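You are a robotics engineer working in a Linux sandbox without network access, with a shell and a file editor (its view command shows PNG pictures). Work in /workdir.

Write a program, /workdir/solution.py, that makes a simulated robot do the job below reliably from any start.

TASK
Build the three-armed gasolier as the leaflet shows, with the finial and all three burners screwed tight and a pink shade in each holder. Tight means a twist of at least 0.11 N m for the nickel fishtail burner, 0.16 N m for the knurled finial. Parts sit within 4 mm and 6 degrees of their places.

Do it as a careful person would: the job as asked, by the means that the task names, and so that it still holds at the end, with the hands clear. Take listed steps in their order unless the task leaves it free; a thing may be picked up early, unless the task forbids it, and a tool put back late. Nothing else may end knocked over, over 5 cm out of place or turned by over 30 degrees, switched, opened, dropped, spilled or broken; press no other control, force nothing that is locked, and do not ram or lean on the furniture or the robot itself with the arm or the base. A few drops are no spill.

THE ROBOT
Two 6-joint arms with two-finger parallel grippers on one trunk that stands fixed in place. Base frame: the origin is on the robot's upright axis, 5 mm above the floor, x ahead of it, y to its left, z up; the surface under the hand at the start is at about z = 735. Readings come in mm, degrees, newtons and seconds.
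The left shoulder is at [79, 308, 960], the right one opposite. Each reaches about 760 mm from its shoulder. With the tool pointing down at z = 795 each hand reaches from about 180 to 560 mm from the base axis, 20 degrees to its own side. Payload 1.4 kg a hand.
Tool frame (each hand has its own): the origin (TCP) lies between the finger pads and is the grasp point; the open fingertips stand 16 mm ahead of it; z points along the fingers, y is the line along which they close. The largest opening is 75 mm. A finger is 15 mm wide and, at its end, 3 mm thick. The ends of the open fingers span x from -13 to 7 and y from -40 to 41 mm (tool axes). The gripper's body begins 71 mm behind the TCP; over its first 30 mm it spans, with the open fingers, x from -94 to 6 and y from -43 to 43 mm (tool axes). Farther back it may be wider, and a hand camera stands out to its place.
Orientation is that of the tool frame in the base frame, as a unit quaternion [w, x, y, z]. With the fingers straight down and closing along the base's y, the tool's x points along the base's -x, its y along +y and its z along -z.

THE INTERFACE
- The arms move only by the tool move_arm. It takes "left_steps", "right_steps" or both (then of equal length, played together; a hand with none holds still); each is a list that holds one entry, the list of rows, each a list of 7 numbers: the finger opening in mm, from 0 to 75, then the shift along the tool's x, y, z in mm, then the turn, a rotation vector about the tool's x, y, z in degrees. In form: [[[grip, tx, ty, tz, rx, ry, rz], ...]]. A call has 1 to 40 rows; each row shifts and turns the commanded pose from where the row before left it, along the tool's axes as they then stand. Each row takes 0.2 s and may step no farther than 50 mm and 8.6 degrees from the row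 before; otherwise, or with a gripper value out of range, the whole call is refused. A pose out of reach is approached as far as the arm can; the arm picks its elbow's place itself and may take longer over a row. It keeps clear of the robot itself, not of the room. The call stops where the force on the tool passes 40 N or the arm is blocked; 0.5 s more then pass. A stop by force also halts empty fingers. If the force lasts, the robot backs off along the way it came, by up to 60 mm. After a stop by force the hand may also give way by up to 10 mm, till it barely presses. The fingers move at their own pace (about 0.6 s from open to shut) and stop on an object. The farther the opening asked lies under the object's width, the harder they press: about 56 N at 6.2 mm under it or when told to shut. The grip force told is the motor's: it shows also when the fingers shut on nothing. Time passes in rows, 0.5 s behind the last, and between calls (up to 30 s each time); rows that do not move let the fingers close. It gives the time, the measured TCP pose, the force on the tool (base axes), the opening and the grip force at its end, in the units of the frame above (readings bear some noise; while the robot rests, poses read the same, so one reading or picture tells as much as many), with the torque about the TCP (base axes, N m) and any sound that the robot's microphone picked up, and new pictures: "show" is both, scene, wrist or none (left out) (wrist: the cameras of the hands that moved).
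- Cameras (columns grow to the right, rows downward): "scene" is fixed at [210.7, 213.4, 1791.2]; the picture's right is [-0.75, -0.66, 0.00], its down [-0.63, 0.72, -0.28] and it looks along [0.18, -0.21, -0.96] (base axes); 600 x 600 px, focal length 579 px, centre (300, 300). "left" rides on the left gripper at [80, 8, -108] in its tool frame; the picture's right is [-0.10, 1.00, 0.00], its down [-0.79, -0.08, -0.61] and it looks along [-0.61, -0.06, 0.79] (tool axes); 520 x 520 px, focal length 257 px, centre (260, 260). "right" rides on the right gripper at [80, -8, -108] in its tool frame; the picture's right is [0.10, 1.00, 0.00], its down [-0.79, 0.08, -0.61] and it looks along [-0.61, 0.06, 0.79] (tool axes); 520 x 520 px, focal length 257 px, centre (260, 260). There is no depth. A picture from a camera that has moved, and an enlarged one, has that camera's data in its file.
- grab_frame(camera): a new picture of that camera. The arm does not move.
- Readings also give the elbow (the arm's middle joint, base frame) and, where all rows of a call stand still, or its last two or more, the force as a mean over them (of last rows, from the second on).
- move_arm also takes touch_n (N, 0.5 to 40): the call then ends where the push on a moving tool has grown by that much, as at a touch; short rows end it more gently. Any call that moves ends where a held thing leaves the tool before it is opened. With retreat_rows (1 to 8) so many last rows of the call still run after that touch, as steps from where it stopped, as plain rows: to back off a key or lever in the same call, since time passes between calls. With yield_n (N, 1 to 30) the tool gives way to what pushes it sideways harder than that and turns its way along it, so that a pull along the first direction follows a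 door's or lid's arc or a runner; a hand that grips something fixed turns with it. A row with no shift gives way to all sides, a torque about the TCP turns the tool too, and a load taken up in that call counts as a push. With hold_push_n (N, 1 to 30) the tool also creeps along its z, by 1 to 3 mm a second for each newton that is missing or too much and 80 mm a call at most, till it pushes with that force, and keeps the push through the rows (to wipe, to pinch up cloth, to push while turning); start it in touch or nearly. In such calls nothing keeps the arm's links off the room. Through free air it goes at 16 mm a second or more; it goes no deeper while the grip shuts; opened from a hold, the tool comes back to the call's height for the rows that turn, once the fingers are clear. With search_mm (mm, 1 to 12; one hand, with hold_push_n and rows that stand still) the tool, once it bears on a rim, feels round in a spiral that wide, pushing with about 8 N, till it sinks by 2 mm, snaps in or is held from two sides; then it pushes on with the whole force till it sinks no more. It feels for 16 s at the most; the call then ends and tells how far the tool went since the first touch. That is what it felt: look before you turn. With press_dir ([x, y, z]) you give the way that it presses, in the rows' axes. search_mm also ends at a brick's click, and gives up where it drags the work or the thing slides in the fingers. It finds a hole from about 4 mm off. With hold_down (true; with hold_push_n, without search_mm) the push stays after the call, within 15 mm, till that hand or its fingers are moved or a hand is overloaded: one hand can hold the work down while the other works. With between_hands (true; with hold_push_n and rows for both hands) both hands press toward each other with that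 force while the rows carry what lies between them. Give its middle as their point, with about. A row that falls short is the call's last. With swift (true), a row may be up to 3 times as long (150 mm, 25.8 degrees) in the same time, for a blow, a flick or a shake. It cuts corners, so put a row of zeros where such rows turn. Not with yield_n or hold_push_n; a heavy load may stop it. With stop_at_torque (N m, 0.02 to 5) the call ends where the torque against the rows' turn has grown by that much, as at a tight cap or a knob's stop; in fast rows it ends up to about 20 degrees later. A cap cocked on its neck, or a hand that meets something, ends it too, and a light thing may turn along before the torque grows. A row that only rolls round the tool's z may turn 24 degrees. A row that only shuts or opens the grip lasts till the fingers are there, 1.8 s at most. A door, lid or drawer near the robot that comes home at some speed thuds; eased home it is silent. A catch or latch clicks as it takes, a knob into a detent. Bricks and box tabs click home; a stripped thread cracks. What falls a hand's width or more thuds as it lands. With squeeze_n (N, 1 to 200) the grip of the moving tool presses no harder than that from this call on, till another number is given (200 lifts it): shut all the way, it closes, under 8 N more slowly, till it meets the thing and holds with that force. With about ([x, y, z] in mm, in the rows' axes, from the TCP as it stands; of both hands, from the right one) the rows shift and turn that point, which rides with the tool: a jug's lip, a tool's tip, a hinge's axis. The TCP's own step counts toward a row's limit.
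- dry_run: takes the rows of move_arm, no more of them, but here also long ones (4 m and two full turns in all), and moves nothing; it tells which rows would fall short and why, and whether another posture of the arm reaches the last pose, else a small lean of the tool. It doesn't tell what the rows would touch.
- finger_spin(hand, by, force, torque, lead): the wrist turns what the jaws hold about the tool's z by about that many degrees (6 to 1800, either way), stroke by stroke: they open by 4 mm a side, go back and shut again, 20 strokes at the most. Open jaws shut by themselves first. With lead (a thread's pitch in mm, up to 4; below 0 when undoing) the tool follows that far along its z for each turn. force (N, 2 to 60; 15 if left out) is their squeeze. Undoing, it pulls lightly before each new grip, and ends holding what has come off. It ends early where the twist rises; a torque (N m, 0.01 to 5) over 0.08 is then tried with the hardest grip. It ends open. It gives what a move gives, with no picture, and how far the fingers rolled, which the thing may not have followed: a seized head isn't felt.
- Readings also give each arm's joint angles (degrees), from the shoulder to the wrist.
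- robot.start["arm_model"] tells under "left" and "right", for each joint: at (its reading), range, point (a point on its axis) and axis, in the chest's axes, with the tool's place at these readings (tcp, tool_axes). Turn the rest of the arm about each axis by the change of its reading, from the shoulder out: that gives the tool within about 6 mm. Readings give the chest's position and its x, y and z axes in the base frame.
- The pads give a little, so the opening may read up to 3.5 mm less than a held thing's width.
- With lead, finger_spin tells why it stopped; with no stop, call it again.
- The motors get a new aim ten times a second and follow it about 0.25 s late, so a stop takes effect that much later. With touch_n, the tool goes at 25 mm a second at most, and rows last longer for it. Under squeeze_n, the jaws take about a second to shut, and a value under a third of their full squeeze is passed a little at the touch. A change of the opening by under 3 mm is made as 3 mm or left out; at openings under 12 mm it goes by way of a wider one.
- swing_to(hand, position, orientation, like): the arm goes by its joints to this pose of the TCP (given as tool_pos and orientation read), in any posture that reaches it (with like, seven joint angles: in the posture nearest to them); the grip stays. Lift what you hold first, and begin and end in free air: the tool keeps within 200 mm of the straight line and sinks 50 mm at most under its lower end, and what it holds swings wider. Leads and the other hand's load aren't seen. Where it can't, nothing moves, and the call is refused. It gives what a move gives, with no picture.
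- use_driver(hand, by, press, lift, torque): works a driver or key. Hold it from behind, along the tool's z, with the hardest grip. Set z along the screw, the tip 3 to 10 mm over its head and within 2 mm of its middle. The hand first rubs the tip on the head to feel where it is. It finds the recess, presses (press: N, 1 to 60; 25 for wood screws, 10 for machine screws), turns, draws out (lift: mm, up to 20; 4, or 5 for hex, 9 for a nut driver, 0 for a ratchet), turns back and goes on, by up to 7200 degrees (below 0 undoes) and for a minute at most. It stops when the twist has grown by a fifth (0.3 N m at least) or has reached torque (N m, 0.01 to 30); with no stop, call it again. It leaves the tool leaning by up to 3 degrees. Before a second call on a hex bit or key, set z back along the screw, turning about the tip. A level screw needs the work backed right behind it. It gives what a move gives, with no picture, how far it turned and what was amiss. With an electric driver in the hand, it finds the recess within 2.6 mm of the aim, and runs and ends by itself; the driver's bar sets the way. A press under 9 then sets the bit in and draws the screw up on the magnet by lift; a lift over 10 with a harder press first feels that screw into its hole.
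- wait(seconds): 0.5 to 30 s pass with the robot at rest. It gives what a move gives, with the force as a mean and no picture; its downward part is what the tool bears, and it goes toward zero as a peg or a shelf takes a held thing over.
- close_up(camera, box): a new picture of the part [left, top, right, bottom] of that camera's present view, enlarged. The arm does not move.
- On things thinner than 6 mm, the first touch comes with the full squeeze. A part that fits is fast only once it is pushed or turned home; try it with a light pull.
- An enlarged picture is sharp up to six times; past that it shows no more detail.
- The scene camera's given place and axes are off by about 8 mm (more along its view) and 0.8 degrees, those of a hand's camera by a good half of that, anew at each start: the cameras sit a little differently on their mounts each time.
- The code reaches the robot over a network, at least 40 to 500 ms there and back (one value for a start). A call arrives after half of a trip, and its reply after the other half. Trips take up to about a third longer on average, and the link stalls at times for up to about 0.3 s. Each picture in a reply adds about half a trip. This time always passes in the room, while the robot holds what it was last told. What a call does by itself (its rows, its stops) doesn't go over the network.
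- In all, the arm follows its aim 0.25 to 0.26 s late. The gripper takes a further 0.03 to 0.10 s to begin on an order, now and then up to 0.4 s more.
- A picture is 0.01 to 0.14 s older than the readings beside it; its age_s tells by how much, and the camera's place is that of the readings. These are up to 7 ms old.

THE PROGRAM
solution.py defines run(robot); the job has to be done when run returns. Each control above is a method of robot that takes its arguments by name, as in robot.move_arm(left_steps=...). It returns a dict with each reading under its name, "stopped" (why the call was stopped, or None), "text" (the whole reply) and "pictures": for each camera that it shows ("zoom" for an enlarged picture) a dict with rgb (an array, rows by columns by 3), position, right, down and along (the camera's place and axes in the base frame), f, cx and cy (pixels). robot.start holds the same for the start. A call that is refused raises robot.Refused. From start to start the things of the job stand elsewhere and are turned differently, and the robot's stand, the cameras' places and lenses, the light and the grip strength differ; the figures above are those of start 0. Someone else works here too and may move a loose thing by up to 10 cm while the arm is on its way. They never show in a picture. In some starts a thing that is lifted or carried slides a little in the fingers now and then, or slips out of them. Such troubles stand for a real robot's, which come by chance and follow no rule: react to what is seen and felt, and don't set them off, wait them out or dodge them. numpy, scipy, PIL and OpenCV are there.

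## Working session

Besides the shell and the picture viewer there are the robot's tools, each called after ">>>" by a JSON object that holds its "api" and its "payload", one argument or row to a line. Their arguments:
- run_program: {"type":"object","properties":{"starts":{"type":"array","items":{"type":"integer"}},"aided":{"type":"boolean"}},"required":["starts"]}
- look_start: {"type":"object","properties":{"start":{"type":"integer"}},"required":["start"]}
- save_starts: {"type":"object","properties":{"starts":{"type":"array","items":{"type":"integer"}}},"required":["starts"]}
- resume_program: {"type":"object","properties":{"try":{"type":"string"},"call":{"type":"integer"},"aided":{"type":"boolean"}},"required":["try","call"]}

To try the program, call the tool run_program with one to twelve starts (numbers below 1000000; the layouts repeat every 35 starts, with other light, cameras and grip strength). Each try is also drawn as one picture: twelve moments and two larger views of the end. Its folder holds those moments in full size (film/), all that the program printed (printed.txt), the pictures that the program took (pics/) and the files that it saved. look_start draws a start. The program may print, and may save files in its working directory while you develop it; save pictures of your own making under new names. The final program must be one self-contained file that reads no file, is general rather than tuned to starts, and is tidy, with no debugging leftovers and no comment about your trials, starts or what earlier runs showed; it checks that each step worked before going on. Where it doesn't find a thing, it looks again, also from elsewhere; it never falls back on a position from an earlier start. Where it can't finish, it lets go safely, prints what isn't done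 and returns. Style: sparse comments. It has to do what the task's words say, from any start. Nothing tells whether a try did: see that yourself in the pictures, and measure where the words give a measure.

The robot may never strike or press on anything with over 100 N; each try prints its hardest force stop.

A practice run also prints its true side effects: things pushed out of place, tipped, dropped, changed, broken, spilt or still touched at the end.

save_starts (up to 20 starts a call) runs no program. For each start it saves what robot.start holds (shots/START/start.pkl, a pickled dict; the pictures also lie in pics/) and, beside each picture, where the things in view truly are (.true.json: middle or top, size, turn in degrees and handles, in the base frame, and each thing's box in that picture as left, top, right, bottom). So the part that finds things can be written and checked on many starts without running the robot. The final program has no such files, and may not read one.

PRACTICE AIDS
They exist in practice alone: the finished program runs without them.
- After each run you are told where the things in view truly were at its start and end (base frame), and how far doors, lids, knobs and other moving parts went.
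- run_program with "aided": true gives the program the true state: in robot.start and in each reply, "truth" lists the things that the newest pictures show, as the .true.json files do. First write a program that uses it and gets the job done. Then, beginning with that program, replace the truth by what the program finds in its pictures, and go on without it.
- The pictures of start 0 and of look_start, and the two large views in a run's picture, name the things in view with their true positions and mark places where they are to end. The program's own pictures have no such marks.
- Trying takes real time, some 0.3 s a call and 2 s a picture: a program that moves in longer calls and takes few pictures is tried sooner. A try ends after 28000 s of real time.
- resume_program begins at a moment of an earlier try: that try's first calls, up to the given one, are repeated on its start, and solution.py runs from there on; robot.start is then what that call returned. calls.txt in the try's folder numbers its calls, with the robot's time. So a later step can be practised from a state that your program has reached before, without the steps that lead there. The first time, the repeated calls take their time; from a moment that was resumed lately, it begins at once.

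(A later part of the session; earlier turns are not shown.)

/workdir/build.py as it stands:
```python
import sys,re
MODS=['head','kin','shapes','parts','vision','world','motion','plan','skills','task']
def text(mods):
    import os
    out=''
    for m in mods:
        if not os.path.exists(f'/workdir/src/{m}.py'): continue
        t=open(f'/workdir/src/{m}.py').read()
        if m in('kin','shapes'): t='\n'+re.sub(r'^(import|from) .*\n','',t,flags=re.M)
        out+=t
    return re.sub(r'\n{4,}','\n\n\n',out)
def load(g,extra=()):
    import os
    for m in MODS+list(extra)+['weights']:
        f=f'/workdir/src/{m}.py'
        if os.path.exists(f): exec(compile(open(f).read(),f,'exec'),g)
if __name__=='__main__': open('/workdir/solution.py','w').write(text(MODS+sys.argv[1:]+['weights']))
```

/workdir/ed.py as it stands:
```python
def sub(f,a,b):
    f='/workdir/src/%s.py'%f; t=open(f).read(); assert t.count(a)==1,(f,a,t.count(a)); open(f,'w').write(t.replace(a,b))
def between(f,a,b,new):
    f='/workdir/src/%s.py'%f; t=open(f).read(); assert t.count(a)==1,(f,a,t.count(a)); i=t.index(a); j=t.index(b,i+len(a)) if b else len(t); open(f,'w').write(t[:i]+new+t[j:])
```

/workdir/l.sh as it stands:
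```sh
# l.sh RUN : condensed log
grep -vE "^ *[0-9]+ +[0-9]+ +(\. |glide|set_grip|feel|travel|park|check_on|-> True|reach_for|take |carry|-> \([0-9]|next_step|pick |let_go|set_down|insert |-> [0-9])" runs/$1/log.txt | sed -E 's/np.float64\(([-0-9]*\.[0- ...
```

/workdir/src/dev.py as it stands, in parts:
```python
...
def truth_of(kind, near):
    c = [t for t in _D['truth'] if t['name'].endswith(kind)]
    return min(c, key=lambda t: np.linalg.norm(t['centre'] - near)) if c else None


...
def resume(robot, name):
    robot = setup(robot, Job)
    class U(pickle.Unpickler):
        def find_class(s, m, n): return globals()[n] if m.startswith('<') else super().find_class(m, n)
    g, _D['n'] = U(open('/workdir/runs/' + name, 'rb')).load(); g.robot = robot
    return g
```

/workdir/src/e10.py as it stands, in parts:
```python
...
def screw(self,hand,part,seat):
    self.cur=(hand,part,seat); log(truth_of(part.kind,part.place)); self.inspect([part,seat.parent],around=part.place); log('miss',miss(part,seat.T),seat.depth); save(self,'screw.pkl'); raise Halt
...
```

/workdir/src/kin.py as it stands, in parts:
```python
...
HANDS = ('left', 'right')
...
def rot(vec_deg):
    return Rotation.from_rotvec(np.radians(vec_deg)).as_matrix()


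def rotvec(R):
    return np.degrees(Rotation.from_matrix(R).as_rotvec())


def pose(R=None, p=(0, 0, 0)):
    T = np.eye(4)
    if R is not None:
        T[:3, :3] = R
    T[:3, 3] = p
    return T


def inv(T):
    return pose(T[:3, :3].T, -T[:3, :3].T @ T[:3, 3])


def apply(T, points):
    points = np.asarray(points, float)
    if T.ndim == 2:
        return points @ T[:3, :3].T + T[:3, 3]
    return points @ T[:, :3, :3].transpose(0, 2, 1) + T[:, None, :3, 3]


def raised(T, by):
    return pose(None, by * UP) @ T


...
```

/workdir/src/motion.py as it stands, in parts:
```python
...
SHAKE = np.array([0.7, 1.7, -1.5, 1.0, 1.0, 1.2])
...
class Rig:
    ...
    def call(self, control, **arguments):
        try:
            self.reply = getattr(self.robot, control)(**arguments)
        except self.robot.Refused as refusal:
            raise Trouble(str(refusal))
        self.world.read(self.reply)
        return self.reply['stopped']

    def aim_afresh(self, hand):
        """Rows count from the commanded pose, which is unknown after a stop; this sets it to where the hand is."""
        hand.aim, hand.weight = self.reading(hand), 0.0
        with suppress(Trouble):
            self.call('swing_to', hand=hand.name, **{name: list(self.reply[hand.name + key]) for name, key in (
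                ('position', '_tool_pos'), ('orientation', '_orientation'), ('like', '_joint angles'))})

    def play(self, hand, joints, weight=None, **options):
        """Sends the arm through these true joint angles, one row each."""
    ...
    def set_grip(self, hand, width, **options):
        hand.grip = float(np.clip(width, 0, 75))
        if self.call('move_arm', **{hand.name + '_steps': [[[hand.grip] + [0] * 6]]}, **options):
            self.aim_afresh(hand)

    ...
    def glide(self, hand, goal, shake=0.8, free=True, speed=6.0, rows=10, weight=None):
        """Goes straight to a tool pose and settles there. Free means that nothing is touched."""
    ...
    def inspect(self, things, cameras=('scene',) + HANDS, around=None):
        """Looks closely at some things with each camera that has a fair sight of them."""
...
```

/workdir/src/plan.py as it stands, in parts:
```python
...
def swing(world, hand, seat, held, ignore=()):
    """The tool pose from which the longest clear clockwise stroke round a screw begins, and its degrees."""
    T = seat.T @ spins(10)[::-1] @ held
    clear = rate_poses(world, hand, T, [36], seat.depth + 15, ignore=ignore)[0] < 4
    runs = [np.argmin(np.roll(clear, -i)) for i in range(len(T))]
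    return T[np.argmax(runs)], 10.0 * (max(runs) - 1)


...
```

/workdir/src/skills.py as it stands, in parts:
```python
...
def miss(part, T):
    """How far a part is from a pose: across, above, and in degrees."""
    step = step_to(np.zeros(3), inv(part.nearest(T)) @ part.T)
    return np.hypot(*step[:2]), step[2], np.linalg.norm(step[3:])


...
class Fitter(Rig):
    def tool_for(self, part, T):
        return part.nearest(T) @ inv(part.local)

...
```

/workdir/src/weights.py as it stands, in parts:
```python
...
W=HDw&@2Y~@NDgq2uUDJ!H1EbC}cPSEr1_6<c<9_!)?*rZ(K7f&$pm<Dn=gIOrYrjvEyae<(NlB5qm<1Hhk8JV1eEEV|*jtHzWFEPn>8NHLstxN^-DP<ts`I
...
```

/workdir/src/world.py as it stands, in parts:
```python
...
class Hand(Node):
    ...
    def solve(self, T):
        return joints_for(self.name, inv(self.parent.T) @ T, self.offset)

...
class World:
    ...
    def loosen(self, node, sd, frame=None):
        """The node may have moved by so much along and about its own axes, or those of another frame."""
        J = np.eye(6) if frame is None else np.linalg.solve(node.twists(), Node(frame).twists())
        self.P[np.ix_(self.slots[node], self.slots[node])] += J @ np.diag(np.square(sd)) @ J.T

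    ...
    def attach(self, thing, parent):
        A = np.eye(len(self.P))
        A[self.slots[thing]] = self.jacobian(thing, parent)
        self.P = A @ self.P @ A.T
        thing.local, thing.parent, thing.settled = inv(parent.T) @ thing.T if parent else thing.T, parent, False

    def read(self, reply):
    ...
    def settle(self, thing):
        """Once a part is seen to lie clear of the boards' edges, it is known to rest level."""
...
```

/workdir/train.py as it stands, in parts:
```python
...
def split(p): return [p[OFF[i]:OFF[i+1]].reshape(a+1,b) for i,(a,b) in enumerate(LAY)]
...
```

>>> {"api": "resume_program", "payload": {
  "try": "015_start4",
  "call": 297,
  "aided": true
}}

```text
start 4: the program ran to its end; ended at 500 s after 26 calls; force stops 0; side effects: ga finial is still touched; picture: runs/018_start4/film.png
truly, at the start (base frame, mm): gasolier stand middle [439.0, 176.0, 799.0], turned -89.0 degrees; scroll arm middle [231.0, 556.0, 764.0], turned -98.0 degrees; pierced glass holder middle [233.0, -39.0, 749.0], turned 33.0 degrees; pink tulip shade middle [308.0, 167.0, 767.0], turned 23.0 degrees; scroll arm middle [217.0, 200.0, 758.0], turned -91.0 degrees; pierced glass holder middle [511.0, -316.0, 740.0], turned 29.0 degrees; pink tulip shade middle [463.0, 23.0, 776.0], turned 71.0 degrees; scroll arm middle [409.0, 282.0, 758.0], turned 168.0 degrees; pierced glass holder middle [319.0, 41.0, 745.0], turned -144.0 degrees; pink tulip shade middle [479.0, -95.0, 776.0], turned -118.0 degrees; bronze hub cover middle [433.0, 380.0, 749.0], turned -70.0 degrees; nickel fishtail burner middle [556.0, -202.0, 742.0], turned -144.0 degrees; nickel fishtail burner middle [369.0, -111.0, 760.0], turned -88.0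 degrees; nickel fishtail burner middle [506.0, -243.0, 751.0], turned 175.0 degrees; knurled finial middle [372.0, 567.0, 754.0], turned -160.0 degrees; gasolier glass parts board middle [384.0, -111.0, 737.0], turned -88.0 degrees
truly, at the end (base frame, mm): gasolier stand middle [370.0, 142.0, 799.0], turned -92.0 degrees; scroll arm middle [425.0, 140.0, 827.0], turned -2.0 degrees; pink tulip shade middle [344.0, 414.0, 776.0], turned 65.0 degrees; scroll arm middle [326.0, 87.0, 827.0], turned -122.0 degrees; pierced glass holder middle [511.0, -316.0, 740.0], turned 29.0 degrees; pink tulip shade middle [463.0, 23.0, 776.0], turned 71.0 degrees; scroll arm middle [330.0, 199.0, 827.0], turned 118.0 degrees; pierced glass holder middle [244.0, 103.0, 740.0], turned -132.0 degrees; pink tulip shade middle [479.0, -95.0, 776.0], turned -118.0 degrees; bronze hub cover middle [361.0, 142.0, 848.0], turned -145.0 degrees; nickel fishtail burner middle [369.0, -111.0, 760.0], turned -88.0 degrees; nickel fishtail burner middle [506.0, -243.0, 751.0], turned 175.0 degrees; knurled finial middle [360.0, 143.0, 879.0], turned -108.0 degrees; gasolier glass parts board middle [384.0, -111.0, 737.0], turned -88.0 degrees; gasolier leaflet middle [657.0, 163.0, 865.0], turned -88.0 degrees; gasolier arm parts board middle [368.0, 459.0, 746.0], turned -88.0 degrees
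EXC
```

```bash
cd /workdir && sh l.sh 018_start4 170 | head -40; tail -1 runs/018_start4/calls.txt
```

```text
 297 0 move_part finial[240. 189. 748.] finial[358. 140. 852.]
 297 0 -> (left g(0,24,0.0) [358.1 140.3 852.3]/0 True 4.68)
 318 488 miss (0.7, 7.0, 0.1) [0.2 0.1 0.1 0.4 0.4 3.5]
 318 488 settle left [358.7 140.7 887.6]/1
 319 494 off [-0.3 -0.3 0.1] [-0.8 -0.5 1. -1.3 -0.4 1.1] [ 1.5 -0.4 -0.1 0.1 0.5 0.4] [ 0.8 -1.1 -2.7 1.7 -1.1 0.5]
 319 494 miss (0.4, 3.0, 0.0) [4.0, -1.3, -0.9]
 320 496 miss (0.4, -0.7, 0.2) [0.5, 0.2, -0.3]
 321 499 miss (0.6, -4.4, 0.3) [0.4, -0.6, -0.4]
 321 499 screw left finial[358. 141. 878.] finial[358. 140. 852.]
 321 499 {'name': 'knurled finial', 'centre': [360.0, 143.0, 879.0], 
 323 499 miss (0.5, 7.9, 0.2) 12.899999999999991
 323 499 t.place); log('miss',miss(part,seat.T),seat.depth); save(self,'screw.pkl'); raise Halt
 ^^^^^^^^^^
<run_path>.Halt

323 499.9 s close_up
```

```bash
cd /workdir && cat > src/e11.py <<'E'
def run(robot):
    g=resume(robot,'018_start4/screw.pkl'); W=g.world; hand,part,seat=g.cur
    def st(tag):
        u=truth_of(part.kind,part.place); s=truth_of('stand',part.place)
        print(tag,np.array(miss(part,seat.T)),'F',g.reply['left_wrist_force'],'T',g.reply['left_wrist_torque'],'w',hand.width,g.reply['left_finger_force'],'q6 %.1f'%hand.q[5],apply(inv(seat.T),hand.place),u['centre'],u['yaw'],u['tilt'],s['yaw'])
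    def turn(deg,lead=1.0,shake=.55):
        T0=g.cmd; n=int(abs(deg)/6.5)+1; S=seat.T
        Ts=np.array([S@pose(rot([0,0,-a]),(0,0,-lead*a/360))@inv(S)@T0 for a in np.linspace(0,deg,n+1)[1:]])
        size=np.r_[np.full(n-1,shake),0]; g.cmd=Ts[-1]
        return g.play(hand,hand.solve(Ts)[0]+np.outer(size*(-1.)**np.arange(n),SHAKE))
    try:
        T,deg=swing(W,hand,seat,inv(part.local),[part]); print(deg); st('start')
        g.cmd=g.tool_for(part,seat.T@pose(None,(0,0,6)))
        for k in range(3):
            s=turn(deg/3); st('turn'); g.inspect([part]); st(s)
        g.set_grip(hand,34); W.attach(part,seat.parent); g.inspect([part]); st('open')
        g.cmd=raised(g.cmd,1.5); hand.weight=0; turn(-deg/2,0); g.settle(hand,g.cmd); g.inspect([part]); st('back')
        for k in range(6):
            g.call('finger_spin',hand='left',by=720,force=15,torque=.25,lead=1.0); print(g.reply['text'][:330].replace('\n',' | '),g.reply['stopped'],g.reply.get('strokes'),g.reply.get('fingers rolled')); stop=g.reply['stopped']
            W.loosen(part,(.2,.2,2,1,1,1)); g.inspect([part]); st('spin')
            if stop: break
    except Exception: print(traceback.format_exc()[-500:])
E
python build.py dev e11
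```

```text
(no output)
```

>>> {"api": "resume_program", "payload": {
  "try": "018_start4",
  "call": 323,
  "aided": true
}}

```text
start 4: the program ran to its end; ended at 500 s after 0 calls; force stops 0; side effects: ga finial is still touched; picture: runs/019_start4/film.png
truly, at the start (base frame, mm): gasolier stand middle [439.0, 176.0, 799.0], turned -89.0 degrees; scroll arm middle [231.0, 556.0, 764.0], turned -98.0 degrees; pierced glass holder middle [233.0, -39.0, 749.0], turned 33.0 degrees; pink tulip shade middle [308.0, 167.0, 767.0], turned 23.0 degrees; scroll arm middle [217.0, 200.0, 758.0], turned -91.0 degrees; pierced glass holder middle [511.0, -316.0, 740.0], turned 29.0 degrees; pink tulip shade middle [463.0, 23.0, 776.0], turned 71.0 degrees; scroll arm middle [409.0, 282.0, 758.0], turned 168.0 degrees; pierced glass holder middle [319.0, 41.0, 745.0], turned -144.0 degrees; pink tulip shade middle [479.0, -95.0, 776.0], turned -118.0 degrees; bronze hub cover middle [433.0, 380.0, 749.0], turned -70.0 degrees; nickel fishtail burner middle [556.0, -202.0, 742.0], turned -144.0 degrees; nickel fishtail burner middle [369.0, -111.0, 760.0], turned -88.0 degrees; nickel fishtail burner middle [506.0, -243.0, 751.0], turned 175.0 degrees; knurled finial middle [372.0, 567.0, 754.0], turned -160.0 degrees; gasolier glass parts board middle [384.0, -111.0, 737.0], turned -88.0 degrees
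truly, at the end (base frame, mm): gasolier stand middle [370.0, 142.0, 799.0], turned -92.0 degrees; scroll arm middle [425.0, 140.0, 827.0], turned -2.0 degrees; pink tulip shade middle [344.0, 414.0, 776.0], turned 65.0 degrees; scroll arm middle [326.0, 87.0, 827.0], turned -122.0 degrees; pierced glass holder middle [511.0, -316.0, 740.0], turned 29.0 degrees; pink tulip shade middle [463.0, 23.0, 776.0], turned 71.0 degrees; scroll arm middle [330.0, 199.0, 827.0], turned 118.0 degrees; pierced glass holder middle [244.0, 103.0, 740.0], turned -132.0 degrees; pink tulip shade middle [479.0, -95.0, 776.0], turned -118.0 degrees; bronze hub cover middle [361.0, 142.0, 848.0], turned -145.0 degrees; nickel fishtail burner middle [369.0, -111.0, 760.0], turned -88.0 degrees; nickel fishtail burner middle [506.0, -243.0, 751.0], turned 175.0 degrees; knurled finial middle [360.0, 143.0, 879.0], turned -108.0 degrees; gasolier glass parts board middle [384.0, -111.0, 737.0], turned -88.0 degrees; gasolier leaflet middle [657.0, 163.0, 865.0], turned -88.0 degrees; gasolier arm parts board middle [368.0, 459.0, 746.0], turned -88.0 degrees
230.0
rint(tag,np.array(miss(part,seat.T)),'F',g.reply['left_wrist_force'],'T',g.reply['left_wrist_torque'],'w',hand.width,g.reply['left_finger_force'],'q6 %.1f'%hand.q[5],apply(inv(seat.T),hand.place),u['centre'],u['yaw'],u['tilt'],s['yaw'])
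                                                                                                                                                                                                         ~^^^^^^^^^^
TypeError: 'NoneType' object is not subscriptable
```

```bash
cd /workdir && sed -i "s/print(deg); st('start')/print(deg); g.inspect([part]); st('start')/" src/e11.py && python build.py dev e11
```

```text
(no output)
```

>>> {"api": "resume_program", "payload": {
  "try": "018_start4",
  "call": 323,
  "aided": true
}}

```text
start 4: the program ran to its end; ended at 571 s after 24 calls; force stops 0; side effects: ga cover is still touched; ga finial is still touched; picture: runs/020_start4/film.png
truly, at the start (base frame, mm): gasolier stand middle [439.0, 176.0, 799.0], turned -89.0 degrees; scroll arm middle [231.0, 556.0, 764.0], turned -98.0 degrees; pierced glass holder middle [233.0, -39.0, 749.0], turned 33.0 degrees; pink tulip shade middle [308.0, 167.0, 767.0], turned 23.0 degrees; scroll arm middle [217.0, 200.0, 758.0], turned -91.0 degrees; pierced glass holder middle [511.0, -316.0, 740.0], turned 29.0 degrees; pink tulip shade middle [463.0, 23.0, 776.0], turned 71.0 degrees; scroll arm middle [409.0, 282.0, 758.0], turned 168.0 degrees; pierced glass holder middle [319.0, 41.0, 745.0], turned -144.0 degrees; pink tulip shade middle [479.0, -95.0, 776.0], turned -118.0 degrees; bronze hub cover middle [433.0, 380.0, 749.0], turned -70.0 degrees; nickel fishtail burner middle [556.0, -202.0, 742.0], turned -144.0 degrees; nickel fishtail burner middle [369.0, -111.0, 760.0], turned -88.0 degrees; nickel fishtail burner middle [506.0, -243.0, 751.0], turned 175.0 degrees; knurled finial middle [372.0, 567.0, 754.0], turned -160.0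 degrees; gasolier glass parts board middle [384.0, -111.0, 737.0], turned -88.0 degrees
truly, at the end (base frame, mm): gasolier stand middle [370.0, 142.0, 799.0], turned -92.0 degrees; scroll arm middle [425.0, 140.0, 827.0], turned -2.0 degrees; pierced glass holder middle [233.0, -39.0, 749.0], turned 33.0 degrees; pink tulip shade middle [344.0, 414.0, 776.0], turned 65.0 degrees; scroll arm middle [326.0, 87.0, 827.0], turned -122.0 degrees; pierced glass holder middle [511.0, -316.0, 740.0], turned 29.0 degrees; pink tulip shade middle [463.0, 23.0, 776.0], turned 71.0 degrees; scroll arm middle [330.0, 200.0, 827.0], turned 118.0 degrees; pierced glass holder middle [244.0, 103.0, 740.0], turned -132.0 degrees; pink tulip shade middle [479.0, -95.0, 776.0], turned -118.0 degrees; bronze hub cover middle [360.0, 143.0, 848.0], turned -145.0 degrees; nickel fishtail burner middle [369.0, -111.0, 760.0], turned -88.0 degrees; knurled finial middle [360.0, 142.0, 877.0], turned -74.0 degrees; gasolier glass parts board middle [384.0, -111.0, 737.0], turned -88.0 degrees; gasolier leaflet middle [657.0, 163.0, 865.0], turned -88.0 degrees; gasolier arm parts board middle [368.0, 459.0, 746.0], turned -88.0 degrees
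230.0
start [0.6 7.9 0.2] F [0.4, -0.6, -0.4] T [-0.03, -0.05, 0.09] w 22.8 38.6 q6 107.2 [ 0.6 -0.8 27.2] [360.0, 143.0, 879.0] -108.0 0 -92.0
turn [0.2 6.4 0.5] F [0.9, -1.4, 0.0] T [0.14, -0.03, 0.12] w 22.8 39.2 q6 34.7 [-0.3 -0.2 25.7] [360.0, 142.0, 877.0] 178.0 0 -92.0
[ 0.2  0.2 -0.4  0.4  0.3 -0.8] [0.1 6.5 0.3] F [0.9, -1.4, 0.0] T [0.14, -0.03, 0.12] w 22.8 39.2 q6 34.7 [-0.3 -0.3 25.6] [360.0, 142.0, 877.0] 178.0 0 -92.0
turn [0.2 6.2 0.3] F [3.2, -1.9, 2.0] T [-0.01, -0.01, 0.05] w 22.8 39.1 q6 -33.5 [-0.4  0.  25.4] [360.0, 142.0, 877.0] 101.0 0 -92.0
[ 0.1 -0.6  0.9 -0.8  0.1 -1.1] [0.2 6.1 0.3] F [3.2, -1.9, 2.0] T [-0.01, -0.01, 0.05] w 22.8 39.1 q6 -33.5 [-0.3  0.3 25.3] [360.0, 142.0, 877.0] 101.0 0 -92.0
turn [0.5 5.1 0.3] F [4.2, -2.8, 3.9] T [-0.14, 0.04, 0.09] w 22.8 38.9 q6 -108.2 [ 0.1 -0.1 24.3] [360.0, 142.0, 877.0] 24.0 0 -92.0
[-0.2 -0.6  0.7 -0.6 -0.1 -0.7] [0.  5.  0.3] F [4.2, -2.8, 3.9] T [-0.14, 0.04, 0.09] w 22.8 38.9 q6 -108.2 [ 0.2  0.4 24.2] [360.0, 142.0, 877.0] 24.0 0 -92.0
open [0.1 5.2 0.2] F [-0.1, 0.1, 0.3] T [0.0, 0.05, 0.01] w 33.8 0.0 q6 -108.3 [ 0.3  0.4 24.3] [360.0, 142.0, 877.0] 24.0 0 -92.0
back [0.1 5.7 0.2] F [-0.7, 0.9, -0.5] T [-0.01, -0.02, -0.02] w 33.8 0.0 q6 -0.3 [-0.4  0.2 25.8] [360.0, 142.0, 877.0] 24.0 0 -92.0
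clock: 570.2 | left_tool_pos: [359.6, 141.1, 871.4] | left_orientation: [-0.018, 0.972, 0.233, 0.007] | left_wrist_force: [1.0, 0.1, 1.4] | left_wrist_torque: [-0.12, -0.04, 0.01] | left_width: 23.2 | left_finger_force: 12.4 | left_joint angles: [35.5, 15.4, 0.0, 112.7, 52.9, 91.9, -117.5] | left_elbow: [133.0, 248.0, 1213.9] | right_tool_pos: [4 the arm has no room for the strokes 5 103.0
spin [0.1 5.8 0.4] F [1.0, 0.1, 1.4] T [-0.12, -0.04, 0.01] w 23.2 12.4 q6 -117.5 [-0.1  2.3 17.1] [360.0, 142.0, 877.0] -74.0 0 -92.0
```

```bash
cd /workdir && cat > src/e11.py <<'E'
def run(robot):
    g=resume(robot,'018_start4/screw.pkl'); W=g.world; hand,part,seat=g.cur
    def st(tag):
        u=truth_of(part.kind,part.place); s=truth_of('stand',part.place)
        print(tag,np.array(miss(part,seat.T)),g.reply['left_wrist_force'],g.reply['left_wrist_torque'][2],g.reply['left_finger_force'],u['centre'][2],u['yaw'],s['yaw'])
    def turn(T0,deg,lead=1.0,shake=.55,weight=0.):
        n=int(abs(deg)/6.5)+1; S=seat.T
        Ts=np.array([S@pose(rot([0,0,-a]),(0,0,-lead*a/360))@inv(S)@T0 for a in np.linspace(0,deg,n+1)[1:]])
        size=np.r_[np.full(n-1,shake),0]
        g.play(hand,hand.solve(Ts)[0]+np.outer(size*(-1.)**np.arange(n),SHAKE),weight); return Ts[-1]
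    try:
        T,deg=swing(W,hand,seat,inv(part.local),[part]); deg-=20; g.inspect([part]); st('start')
        T=turn(g.tool_for(part,seat.T@pose(None,(0,0,6))),deg,weight=-2.5)
        W.attach(part,seat.parent)
        for k in range(16):
            g.set_grip(hand,36); T,deg=swing(W,hand,seat,part.grasp.T,[part]); deg-=20; T=raised(T,miss(part,seat.T)[1])
            turn(seat.T@pose(rot([0,0,-deg]))@inv(seat.T)@T,-deg,0); g.glide(hand,T,.7,rows=6)
            W.loosen(part,(.1,.1,1,.3,.3,0)); g.inspect([part],HANDS)
            g.set_grip(hand,0,squeeze_n=10); T=turn(T,deg); tq=g.reply['left_wrist_torque'][2]; g.inspect([part],['left']); st('turn')
            if tq<-.17 or tq>.2: break
        g.glide(hand,T,.7,False,rows=8); st('dith')
        T=hand.T; g.set_grip(hand,0,squeeze_n=50)
        for a in (0,1,2,3,4,5,6,8):
            g.glide(hand,seat.T@pose(rot([0,0,-a]))@inv(seat.T)@T,.65,False,rows=6); g.inspect([part],['left']); st(a)
    except Exception: print(traceback.format_exc()[-500:])
E
python build.py dev e11
```

```text
(no output)
```

>>> {"api": "resume_program", "payload": {
  "try": "018_start4",
  "call": 323,
  "aided": true
}}

```text
start 4: the program ran to its end; ended at 887 s after 149 calls; force stops 0; side effects: ga finial is still touched; picture: runs/021_start4/film.png
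truly, at the start (base frame, mm): gasolier stand middle [439.0, 176.0, 799.0], turned -89.0 degrees; scroll arm middle [231.0, 556.0, 764.0], turned -98.0 degrees; pierced glass holder middle [233.0, -39.0, 749.0], turned 33.0 degrees; pink tulip shade middle [308.0, 167.0, 767.0], turned 23.0 degrees; scroll arm middle [217.0, 200.0, 758.0], turned -91.0 degrees; pierced glass holder middle [511.0, -316.0, 740.0], turned 29.0 degrees; pink tulip shade middle [463.0, 23.0, 776.0], turned 71.0 degrees; scroll arm middle [409.0, 282.0, 758.0], turned 168.0 degrees; pierced glass holder middle [319.0, 41.0, 745.0], turned -144.0 degrees; pink tulip shade middle [479.0, -95.0, 776.0], turned -118.0 degrees; bronze hub cover middle [433.0, 380.0, 749.0], turned -70.0 degrees; nickel fishtail burner middle [556.0, -202.0, 742.0], turned -144.0 degrees; nickel fishtail burner middle [369.0, -111.0, 760.0], turned -88.0 degrees; nickel fishtail burner middle [506.0, -243.0, 751.0], turned 175.0 degrees; knurled finial middle [372.0, 567.0, 754.0], turned -160.0 degrees; gasolier glass parts board middle [384.0, -111.0, 737.0], turned -88.0 degrees
truly, at the end (base frame, mm): gasolier stand middle [370.0, 142.0, 799.0], turned -92.0 degrees; scroll arm middle [425.0, 140.0, 828.0], turned -2.0 degrees; pierced glass holder middle [233.0, -39.0, 749.0], turned 33.0 degrees; pink tulip shade middle [344.0, 414.0, 776.0], turned 65.0 degrees; scroll arm middle [326.0, 88.0, 828.0], turned -122.0 degrees; pierced glass holder middle [511.0, -316.0, 740.0], turned 29.0 degrees; pink tulip shade middle [463.0, 23.0, 776.0], turned 71.0 degrees; scroll arm middle [330.0, 200.0, 828.0], turned 118.0 degrees; pierced glass holder middle [244.0, 103.0, 740.0], turned -132.0 degrees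; pink tulip shade middle [479.0, -95.0, 776.0], turned -118.0 degrees; bronze hub cover middle [360.0, 143.0, 847.0], turned -144.0 degrees; nickel fishtail burner middle [369.0, -111.0, 760.0], turned -88.0 degrees; knurled finial middle [360.0, 142.0, 871.0], turned -177.0 degrees; gasolier glass parts board middle [384.0, -111.0, 737.0], turned -88.0 degrees; gasolier leaflet middle [657.0, 163.0, 865.0], turned -88.0 degrees; gasolier arm parts board middle [368.0, 459.0, 746.0], turned -88.0 degrees
start [0.6 7.9 0.2] [0.4, -0.6, -0.4] 0.09 38.6 879.0 -108.0 -92.0
turn [0.3 6.  0.4] [1.1, -0.2, 2.6] 0.04 10.1 877.0 -154.0 -92.0
turn [0.3 5.4 0.4] [2.4, -1.1, 1.4] 0.1 9.9 876.0 3.0 -92.0
turn [0.3 4.8 0.5] [1.6, -0.4, 0.8] 0.1 10.1 875.0 162.0 -92.0
turn [0.2 4.3 0.5] [4.6, -2.9, 1.2] 0.1 8.0 875.0 -42.0 -92.0
turn [0.3 3.7 0.5] [2.8, -2.0, 1.8] 0.06 12.9 874.0 117.0 -92.0
turn [0.2 3.2 0.4] [2.3, -0.8, 1.8] 0.08 10.4 874.0 -87.0 -92.0
turn [0.2 2.5 0.3] [3.8, -1.7, 1.3] 0.06 9.5 873.0 72.0 -92.0
turn [0.3 2.  0.3] [0.9, -1.2, -0.2] 0.09 10.0 873.0 -132.0 -92.0
turn [0.3 1.4 0.4] [-0.9, 0.2, 0.2] 0.12 9.4 872.0 27.0 -92.0
turn [0.2 0.9 0.2] [8.6, -4.3, 0.2] 0.14 11.5 872.0 -115.0 -92.0
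turn [0.2 0.5 0.3] [4.8, -3.3, 1.5] 0.05 9.9 872.0 -137.0 -92.0
turn [0.2 0.4 0.4] [1.0, 0.7, -1.9] 0.18 9.8 872.0 -147.0 -92.0
turn [0.2 0.4 0.3] [4.0, -3.3, 0.5] 0.12 9.7 872.0 -151.0 -92.0
turn [0.2 0.3 0.4] [2.9, -2.2, -1.6] 0.1 10.4 872.0 -162.0 -92.0
turn [0.1 0.3 0.3] [2.9, -0.1, 0.8] 0.15 9.6 872.0 -165.0 -92.0
turn [0.2 0.3 0.3] [7.7, -3.9, 1.4] 0.18 11.3 871.0 -169.0 -92.0
dith [0.2 0.3 0.3] [-0.8, 1.8, -1.0] 0.05 10.5 871.0 -169.0 -92.0
0 [0.2 0.3 0.3] [0.2, -0.2, -0.6] 0.03 47.7 871.0 -170.0 -92.0
1 [0.2 0.3 0.3] [3.8, -3.4, 0.0] 0.1 48.0 871.0 -170.0 -92.0
2 [0.2 0.3 0.3] [-0.7, 0.4, -0.5] -0.03 47.9 871.0 -171.0 -92.0
3 [0.2 0.3 0.3] [0.9, -0.7, -0.6] 0.07 47.6 871.0 -172.0 -92.0
4 [0.2 0.3 0.4] [0.4, -1.0, 0.3] 0.06 47.8 871.0 -173.0 -92.0
5 [0.2 0.3 0.4] [-2.0, -0.2, -1.0] 0.08 47.8 871.0 -174.0 -92.0
6 [0.3 0.2 0.4] [0.9, 0.0, -0.4] 0.04 47.6 871.0 -175.0 -92.0
8 [0.3 0.2 0.5] [0.4, -0.3, 1.0] 0.03 47.5 871.0 -177.0 -92.0
```

```bash
cd /workdir && tail -1 runs/021_start4/calls.txt && cat > src/e12.py <<'E'
def run(robot):
    g=resume(robot,'018_start4/screw.pkl'); W=g.world; hand,part,seat=g.cur
    g.reply=robot.start; W.read(robot.start); g.aim_afresh(hand); hand.grip=0; S=seat.T; T=hand.T
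    def st(tag):
        r=g.reply; g.robot.grab_frame(camera='left'); u=truth_of(part.kind,part.place); s=truth_of('stand',part.place)
        print(tag,r['left_wrist_force'],r['left_wrist_torque'][2],u['centre'][2],u['yaw'],s['yaw'],truth_of('cover',part.place)['yaw'],'%.1f'%rotvec(hand.T[:3,:3]@T[:3,:3].T)[2],[l for l in r['text'].split('\n') if 'crack' in l or 'ound' in l])
    try:
        for a in range(4,120,4):
            g.glide(hand,S@pose(rot([0,0,-a]))@inv(S)@T,.65,False,rows=8); st(a)
    except Exception: print(traceback.format_exc()[-500:])
E
python build.py dev e12
```

```text
472 887.3 s close_up
```

>>> {"api": "resume_program", "payload": {
  "try": "021_start4",
  "call": 472,
  "aided": true
}}

```text
start 4: the program ran to its end; ended at 907 s after 13 calls; force stops 0; side effects: ga finial is still touched; picture: runs/022_start4/film.png
truly, at the start (base frame, mm): gasolier stand middle [439.0, 176.0, 799.0], turned -89.0 degrees; scroll arm middle [231.0, 556.0, 764.0], turned -98.0 degrees; pierced glass holder middle [233.0, -39.0, 749.0], turned 33.0 degrees; pink tulip shade middle [308.0, 167.0, 767.0], turned 23.0 degrees; scroll arm middle [217.0, 200.0, 758.0], turned -91.0 degrees; pierced glass holder middle [511.0, -316.0, 740.0], turned 29.0 degrees; pink tulip shade middle [463.0, 23.0, 776.0], turned 71.0 degrees; scroll arm middle [409.0, 282.0, 758.0], turned 168.0 degrees; pierced glass holder middle [319.0, 41.0, 745.0], turned -144.0 degrees; pink tulip shade middle [479.0, -95.0, 776.0], turned -118.0 degrees; bronze hub cover middle [433.0, 380.0, 749.0], turned -70.0 degrees; nickel fishtail burner middle [556.0, -202.0, 742.0], turned -144.0 degrees; nickel fishtail burner middle [369.0, -111.0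, 760.0], turned -88.0 degrees; nickel fishtail burner middle [506.0, -243.0, 751.0], turned 175.0 degrees; knurled finial middle [372.0, 567.0, 754.0], turned -160.0 degrees; gasolier glass parts board middle [384.0, -111.0, 737.0], turned -88.0 degrees
truly, at the end (base frame, mm): gasolier stand middle [370.0, 142.0, 799.0], turned -92.0 degrees; scroll arm middle [425.0, 140.0, 828.0], turned -3.0 degrees; pierced glass holder middle [233.0, -39.0, 749.0], turned 33.0 degrees; pink tulip shade middle [344.0, 414.0, 776.0], turned 65.0 degrees; scroll arm middle [326.0, 88.0, 828.0], turned -122.0 degrees; pierced glass holder middle [511.0, -316.0, 740.0], turned 29.0 degrees; pink tulip shade middle [463.0, 23.0, 776.0], turned 71.0 degrees; scroll arm middle [330.0, 200.0, 828.0], turned 118.0 degrees; pierced glass holder middle [244.0, 103.0, 740.0], turned -132.0 degrees; pink tulip shade middle [479.0, -95.0, 776.0], turned -118.0 degrees; bronze hub cover middle [360.0, 143.0, 847.0], turned -144.0 degrees; nickel fishtail burner middle [369.0, -111.0, 760.0], turned -88.0 degrees; knurled finial middle [360.0, 142.0, 871.0], turned 163.0 degrees; gasolier glass parts board middle [384.0, -111.0, 737.0], turned -88.0 degrees; gasolier leaflet middle [657.0, 163.0, 865.0], turned -88.0 degrees; gasolier arm parts board middle [368.0, 459.0, 746.0], turned -88.0 degrees
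4 [2.9, -2.0, 0.0] 0.09 871.0 180.0 -92.0 -144.0 -3.4 []
8 [1.8, -1.2, 0.1] 0.16 871.0 176.0 -92.0 -144.0 -7.2 []
12 [1.7, -1.4, 0.4] 0.09 871.0 172.0 -92.0 -144.0 -11.6 []
16 [1.4, -2.0, 0.2] 0.17 871.0 169.0 -92.0 -144.0 -14.9 []
20 [-0.8, -0.5, 0.5] 0.17 871.0 165.0 -92.0 -144.0 -19.5 []
24 [3.6, -2.5, 0.0] 0.16 871.0 163.0 -92.0 -144.0 -21.6 []
Traceback (most recent call last):
  File "solution.py", line 2027, in run
    g.glide(hand,S@pose(rot([0,0,-a]))@inv(S)@T,.65,False,rows=8); st(a)
    ~~~~~~~^^^^^^^^^^^^^^^^^^^^^^^^^^^^^^^^^^^^^^^^^^^^^^^^^^^^^^
  File "solution.py", line 1938, in g
    r = f(*a, **k)
  File "solution.py", line 1374, in glide
    raise Trouble('out of reach')
<run_path>.Trouble: out of reach
```

```bash
cd /workdir && python - <<'E'
from ed import *
sub('e12',"        for a in range(4,120,4):","""        g.set_grip(hand,36); g.play(hand,hand.solve(np.array([S@pose(rot([0,0,a]))@inv(S)@T for a in range(6,181,6)]))[0]); T=S@pose(rot([0,0,180]))@inv(S)@T; g.settle(hand,T); g.set_grip(hand,0,squeeze_n=200)
        for a in range(0,170,5):""")
E
python build.py dev e12
```

```text
(no output)
```

>>> {"api": "resume_program", "payload": {
  "try": "021_start4",
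  "call": 472,
  "aided": true
}}

```text
start 4: the program ran to its end; ended at 1024 s after 77 calls; force stops 0; side effects: ga finial is still touched; picture: runs/023_start4/film.png
truly, at the start (base frame, mm): gasolier stand middle [439.0, 176.0, 799.0], turned -89.0 degrees; scroll arm middle [231.0, 556.0, 764.0], turned -98.0 degrees; pierced glass holder middle [233.0, -39.0, 749.0], turned 33.0 degrees; pink tulip shade middle [308.0, 167.0, 767.0], turned 23.0 degrees; scroll arm middle [217.0, 200.0, 758.0], turned -91.0 degrees; pierced glass holder middle [511.0, -316.0, 740.0], turned 29.0 degrees; pink tulip shade middle [463.0, 23.0, 776.0], turned 71.0 degrees; scroll arm middle [409.0, 282.0, 758.0], turned 168.0 degrees; pierced glass holder middle [319.0, 41.0, 745.0], turned -144.0 degrees; pink tulip shade middle [479.0, -95.0, 776.0], turned -118.0 degrees; bronze hub cover middle [433.0, 380.0, 749.0], turned -70.0 degrees; nickel fishtail burner middle [556.0, -202.0, 742.0], turned -144.0 degrees; nickel fishtail burner middle [369.0, -111.0, 760.0], turned -88.0 degrees; nickel fishtail burner middle [506.0, -243.0, 751.0], turned 175.0 degrees; knurled finial middle [372.0, 567.0, 754.0], turned -160.0 degrees; gasolier glass parts board middle [384.0, -111.0, 737.0], turned -88.0 degrees
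truly, at the end (base frame, mm): gasolier stand middle [370.0, 142.0, 799.0], turned -93.0 degrees; scroll arm middle [425.0, 139.0, 828.0], turned -3.0 degrees; pierced glass holder middle [233.0, -39.0, 749.0], turned 33.0 degrees; pink tulip shade middle [344.0, 414.0, 776.0], turned 65.0 degrees; scroll arm middle [325.0, 88.0, 828.0], turned -123.0 degrees; pierced glass holder middle [511.0, -316.0, 740.0], turned 29.0 degrees; pink tulip shade middle [463.0, 23.0, 776.0], turned 71.0 degrees; scroll arm middle [331.0, 200.0, 828.0], turned 117.0 degrees; pierced glass holder middle [244.0, 103.0, 740.0], turned -132.0 degrees; pink tulip shade middle [479.0, -95.0, 776.0], turned -118.0 degrees; bronze hub cover middle [360.0, 143.0, 847.0], turned -145.0 degrees; nickel fishtail burner middle [556.0, -202.0, 742.0], turned -144.0 degrees; nickel fishtail burner middle [369.0, -111.0, 760.0], turned -88.0 degrees; nickel fishtail burner middle [506.0, -243.0, 751.0], turned 175.0 degrees; knurled finial middle [360.0, 143.0, 871.0], turned 123.0 degrees; gasolier glass parts board middle [384.0, -111.0, 737.0], turned -88.0 degrees
0 [5.3, -2.5, 0.4] 0.01 871.0 -177.0 -92.0 -144.0 -0.1 []
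5 [-1.3, 0.4, 0.2] 0.03 871.0 179.0 -92.0 -144.0 -4.2 []
10 [-1.3, 1.0, -0.5] 0.06 871.0 175.0 -92.0 -144.0 -8.8 []
15 [-0.9, 1.1, -0.2] 0.15 871.0 170.0 -92.0 -144.0 -13.7 []
20 [-2.7, 1.0, -0.4] 0.2 871.0 166.0 -92.0 -144.0 -18.3 []
25 [0.5, -1.6, 0.2] 0.09 871.0 162.0 -92.0 -144.0 -23.5 []
30 [-1.8, 2.3, 1.1] 0.17 871.0 158.0 -92.0 -144.0 -28.2 []
35 [-0.4, -0.4, 0.4] 0.06 871.0 156.0 -92.0 -144.0 -33.5 []
40 [-2.2, 0.9, 0.0] 0.09 871.0 156.0 -92.0 -144.0 -38.6 []
45 [-0.1, 0.8, 0.0] 0.18 871.0 155.0 -92.0 -144.0 -43.3 []
50 [-0.7, 0.2, -1.3] 0.17 871.0 151.0 -92.0 -144.0 -48.3 []
55 [2.0, -2.2, -0.2] 0.27 871.0 147.0 -92.0 -144.0 -53.0 []
60 [1.6, -0.8, 1.0] 0.22 871.0 144.0 -93.0 -144.0 -57.8 []
65 [-2.3, 1.4, -0.9] 0.21 871.0 140.0 -93.0 -145.0 -62.5 []
70 [-2.3, 1.2, -2.1] 0.21 871.0 138.0 -93.0 -145.0 -67.7 []
75 [-2.5, 1.3, -0.5] 0.14 871.0 137.0 -93.0 -145.0 -73.1 []
80 [-2.4, 0.7, 0.2] 0.1 871.0 137.0 -93.0 -145.0 -78.7 []
85 [-2.7, 1.1, 0.4] 0.22 871.0 136.0 -93.0 -145.0 -82.8 []
90 [-0.1, 0.0, 0.5] 0.25 871.0 134.0 -93.0 -145.0 -87.5 []
95 [1.7, 0.0, -0.3] 0.28 871.0 133.0 -93.0 -145.0 -92.2 []
100 [1.7, -1.8, -0.2] 0.25 871.0 132.0 -93.0 -145.0 -97.5 []
105 [-1.6, 1.7, -1.0] 0.14 871.0 131.0 -93.0 -145.0 -102.9 []
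110 [-0.2, -0.8, 0.0] 0.1 871.0 131.0 -93.0 -145.0 -108.5 []
115 [-4.2, 2.8, -1.6] 0.18 871.0 131.0 -93.0 -145.0 -112.9 []
120 [-1.3, -0.9, 0.5] 0.26 871.0 129.0 -93.0 -145.0 -117.5 []
125 [2.3, -2.2, -0.3] 0.19 871.0 128.0 -93.0 -145.0 -122.6 []
130 [0.0, -1.1, -1.3] 0.16 871.0 128.0 -93.0 -145.0 -128.2 []
135 [1.4, -0.2, 0.2] 0.1 871.0 128.0 -93.0 -145.0 -133.4 []
140 [0.2, -0.9, 0.3] 0.2 871.0 127.0 -93.0 -145.0 -138.0 []
145 [-0.8, -0.8, -0.2] 0.29 871.0 125.0 -93.0 -145.0 -142.5 []
150 [-1.0, 0.1, -1.1] 0.24 871.0 124.0 -93.0 -145.0 -147.5 []
155 [0.4, -0.6, -0.2] 0.21 871.0 124.0 -93.0 -145.0 -153.1 []
160 [3.3, -2.1, 1.0] 0.13 871.0 123.0 -93.0 -145.0 -158.6 []
165 [1.4, -1.3, 0.5] 0.14 871.0 123.0 -93.0 -145.0 -163.6 []
```

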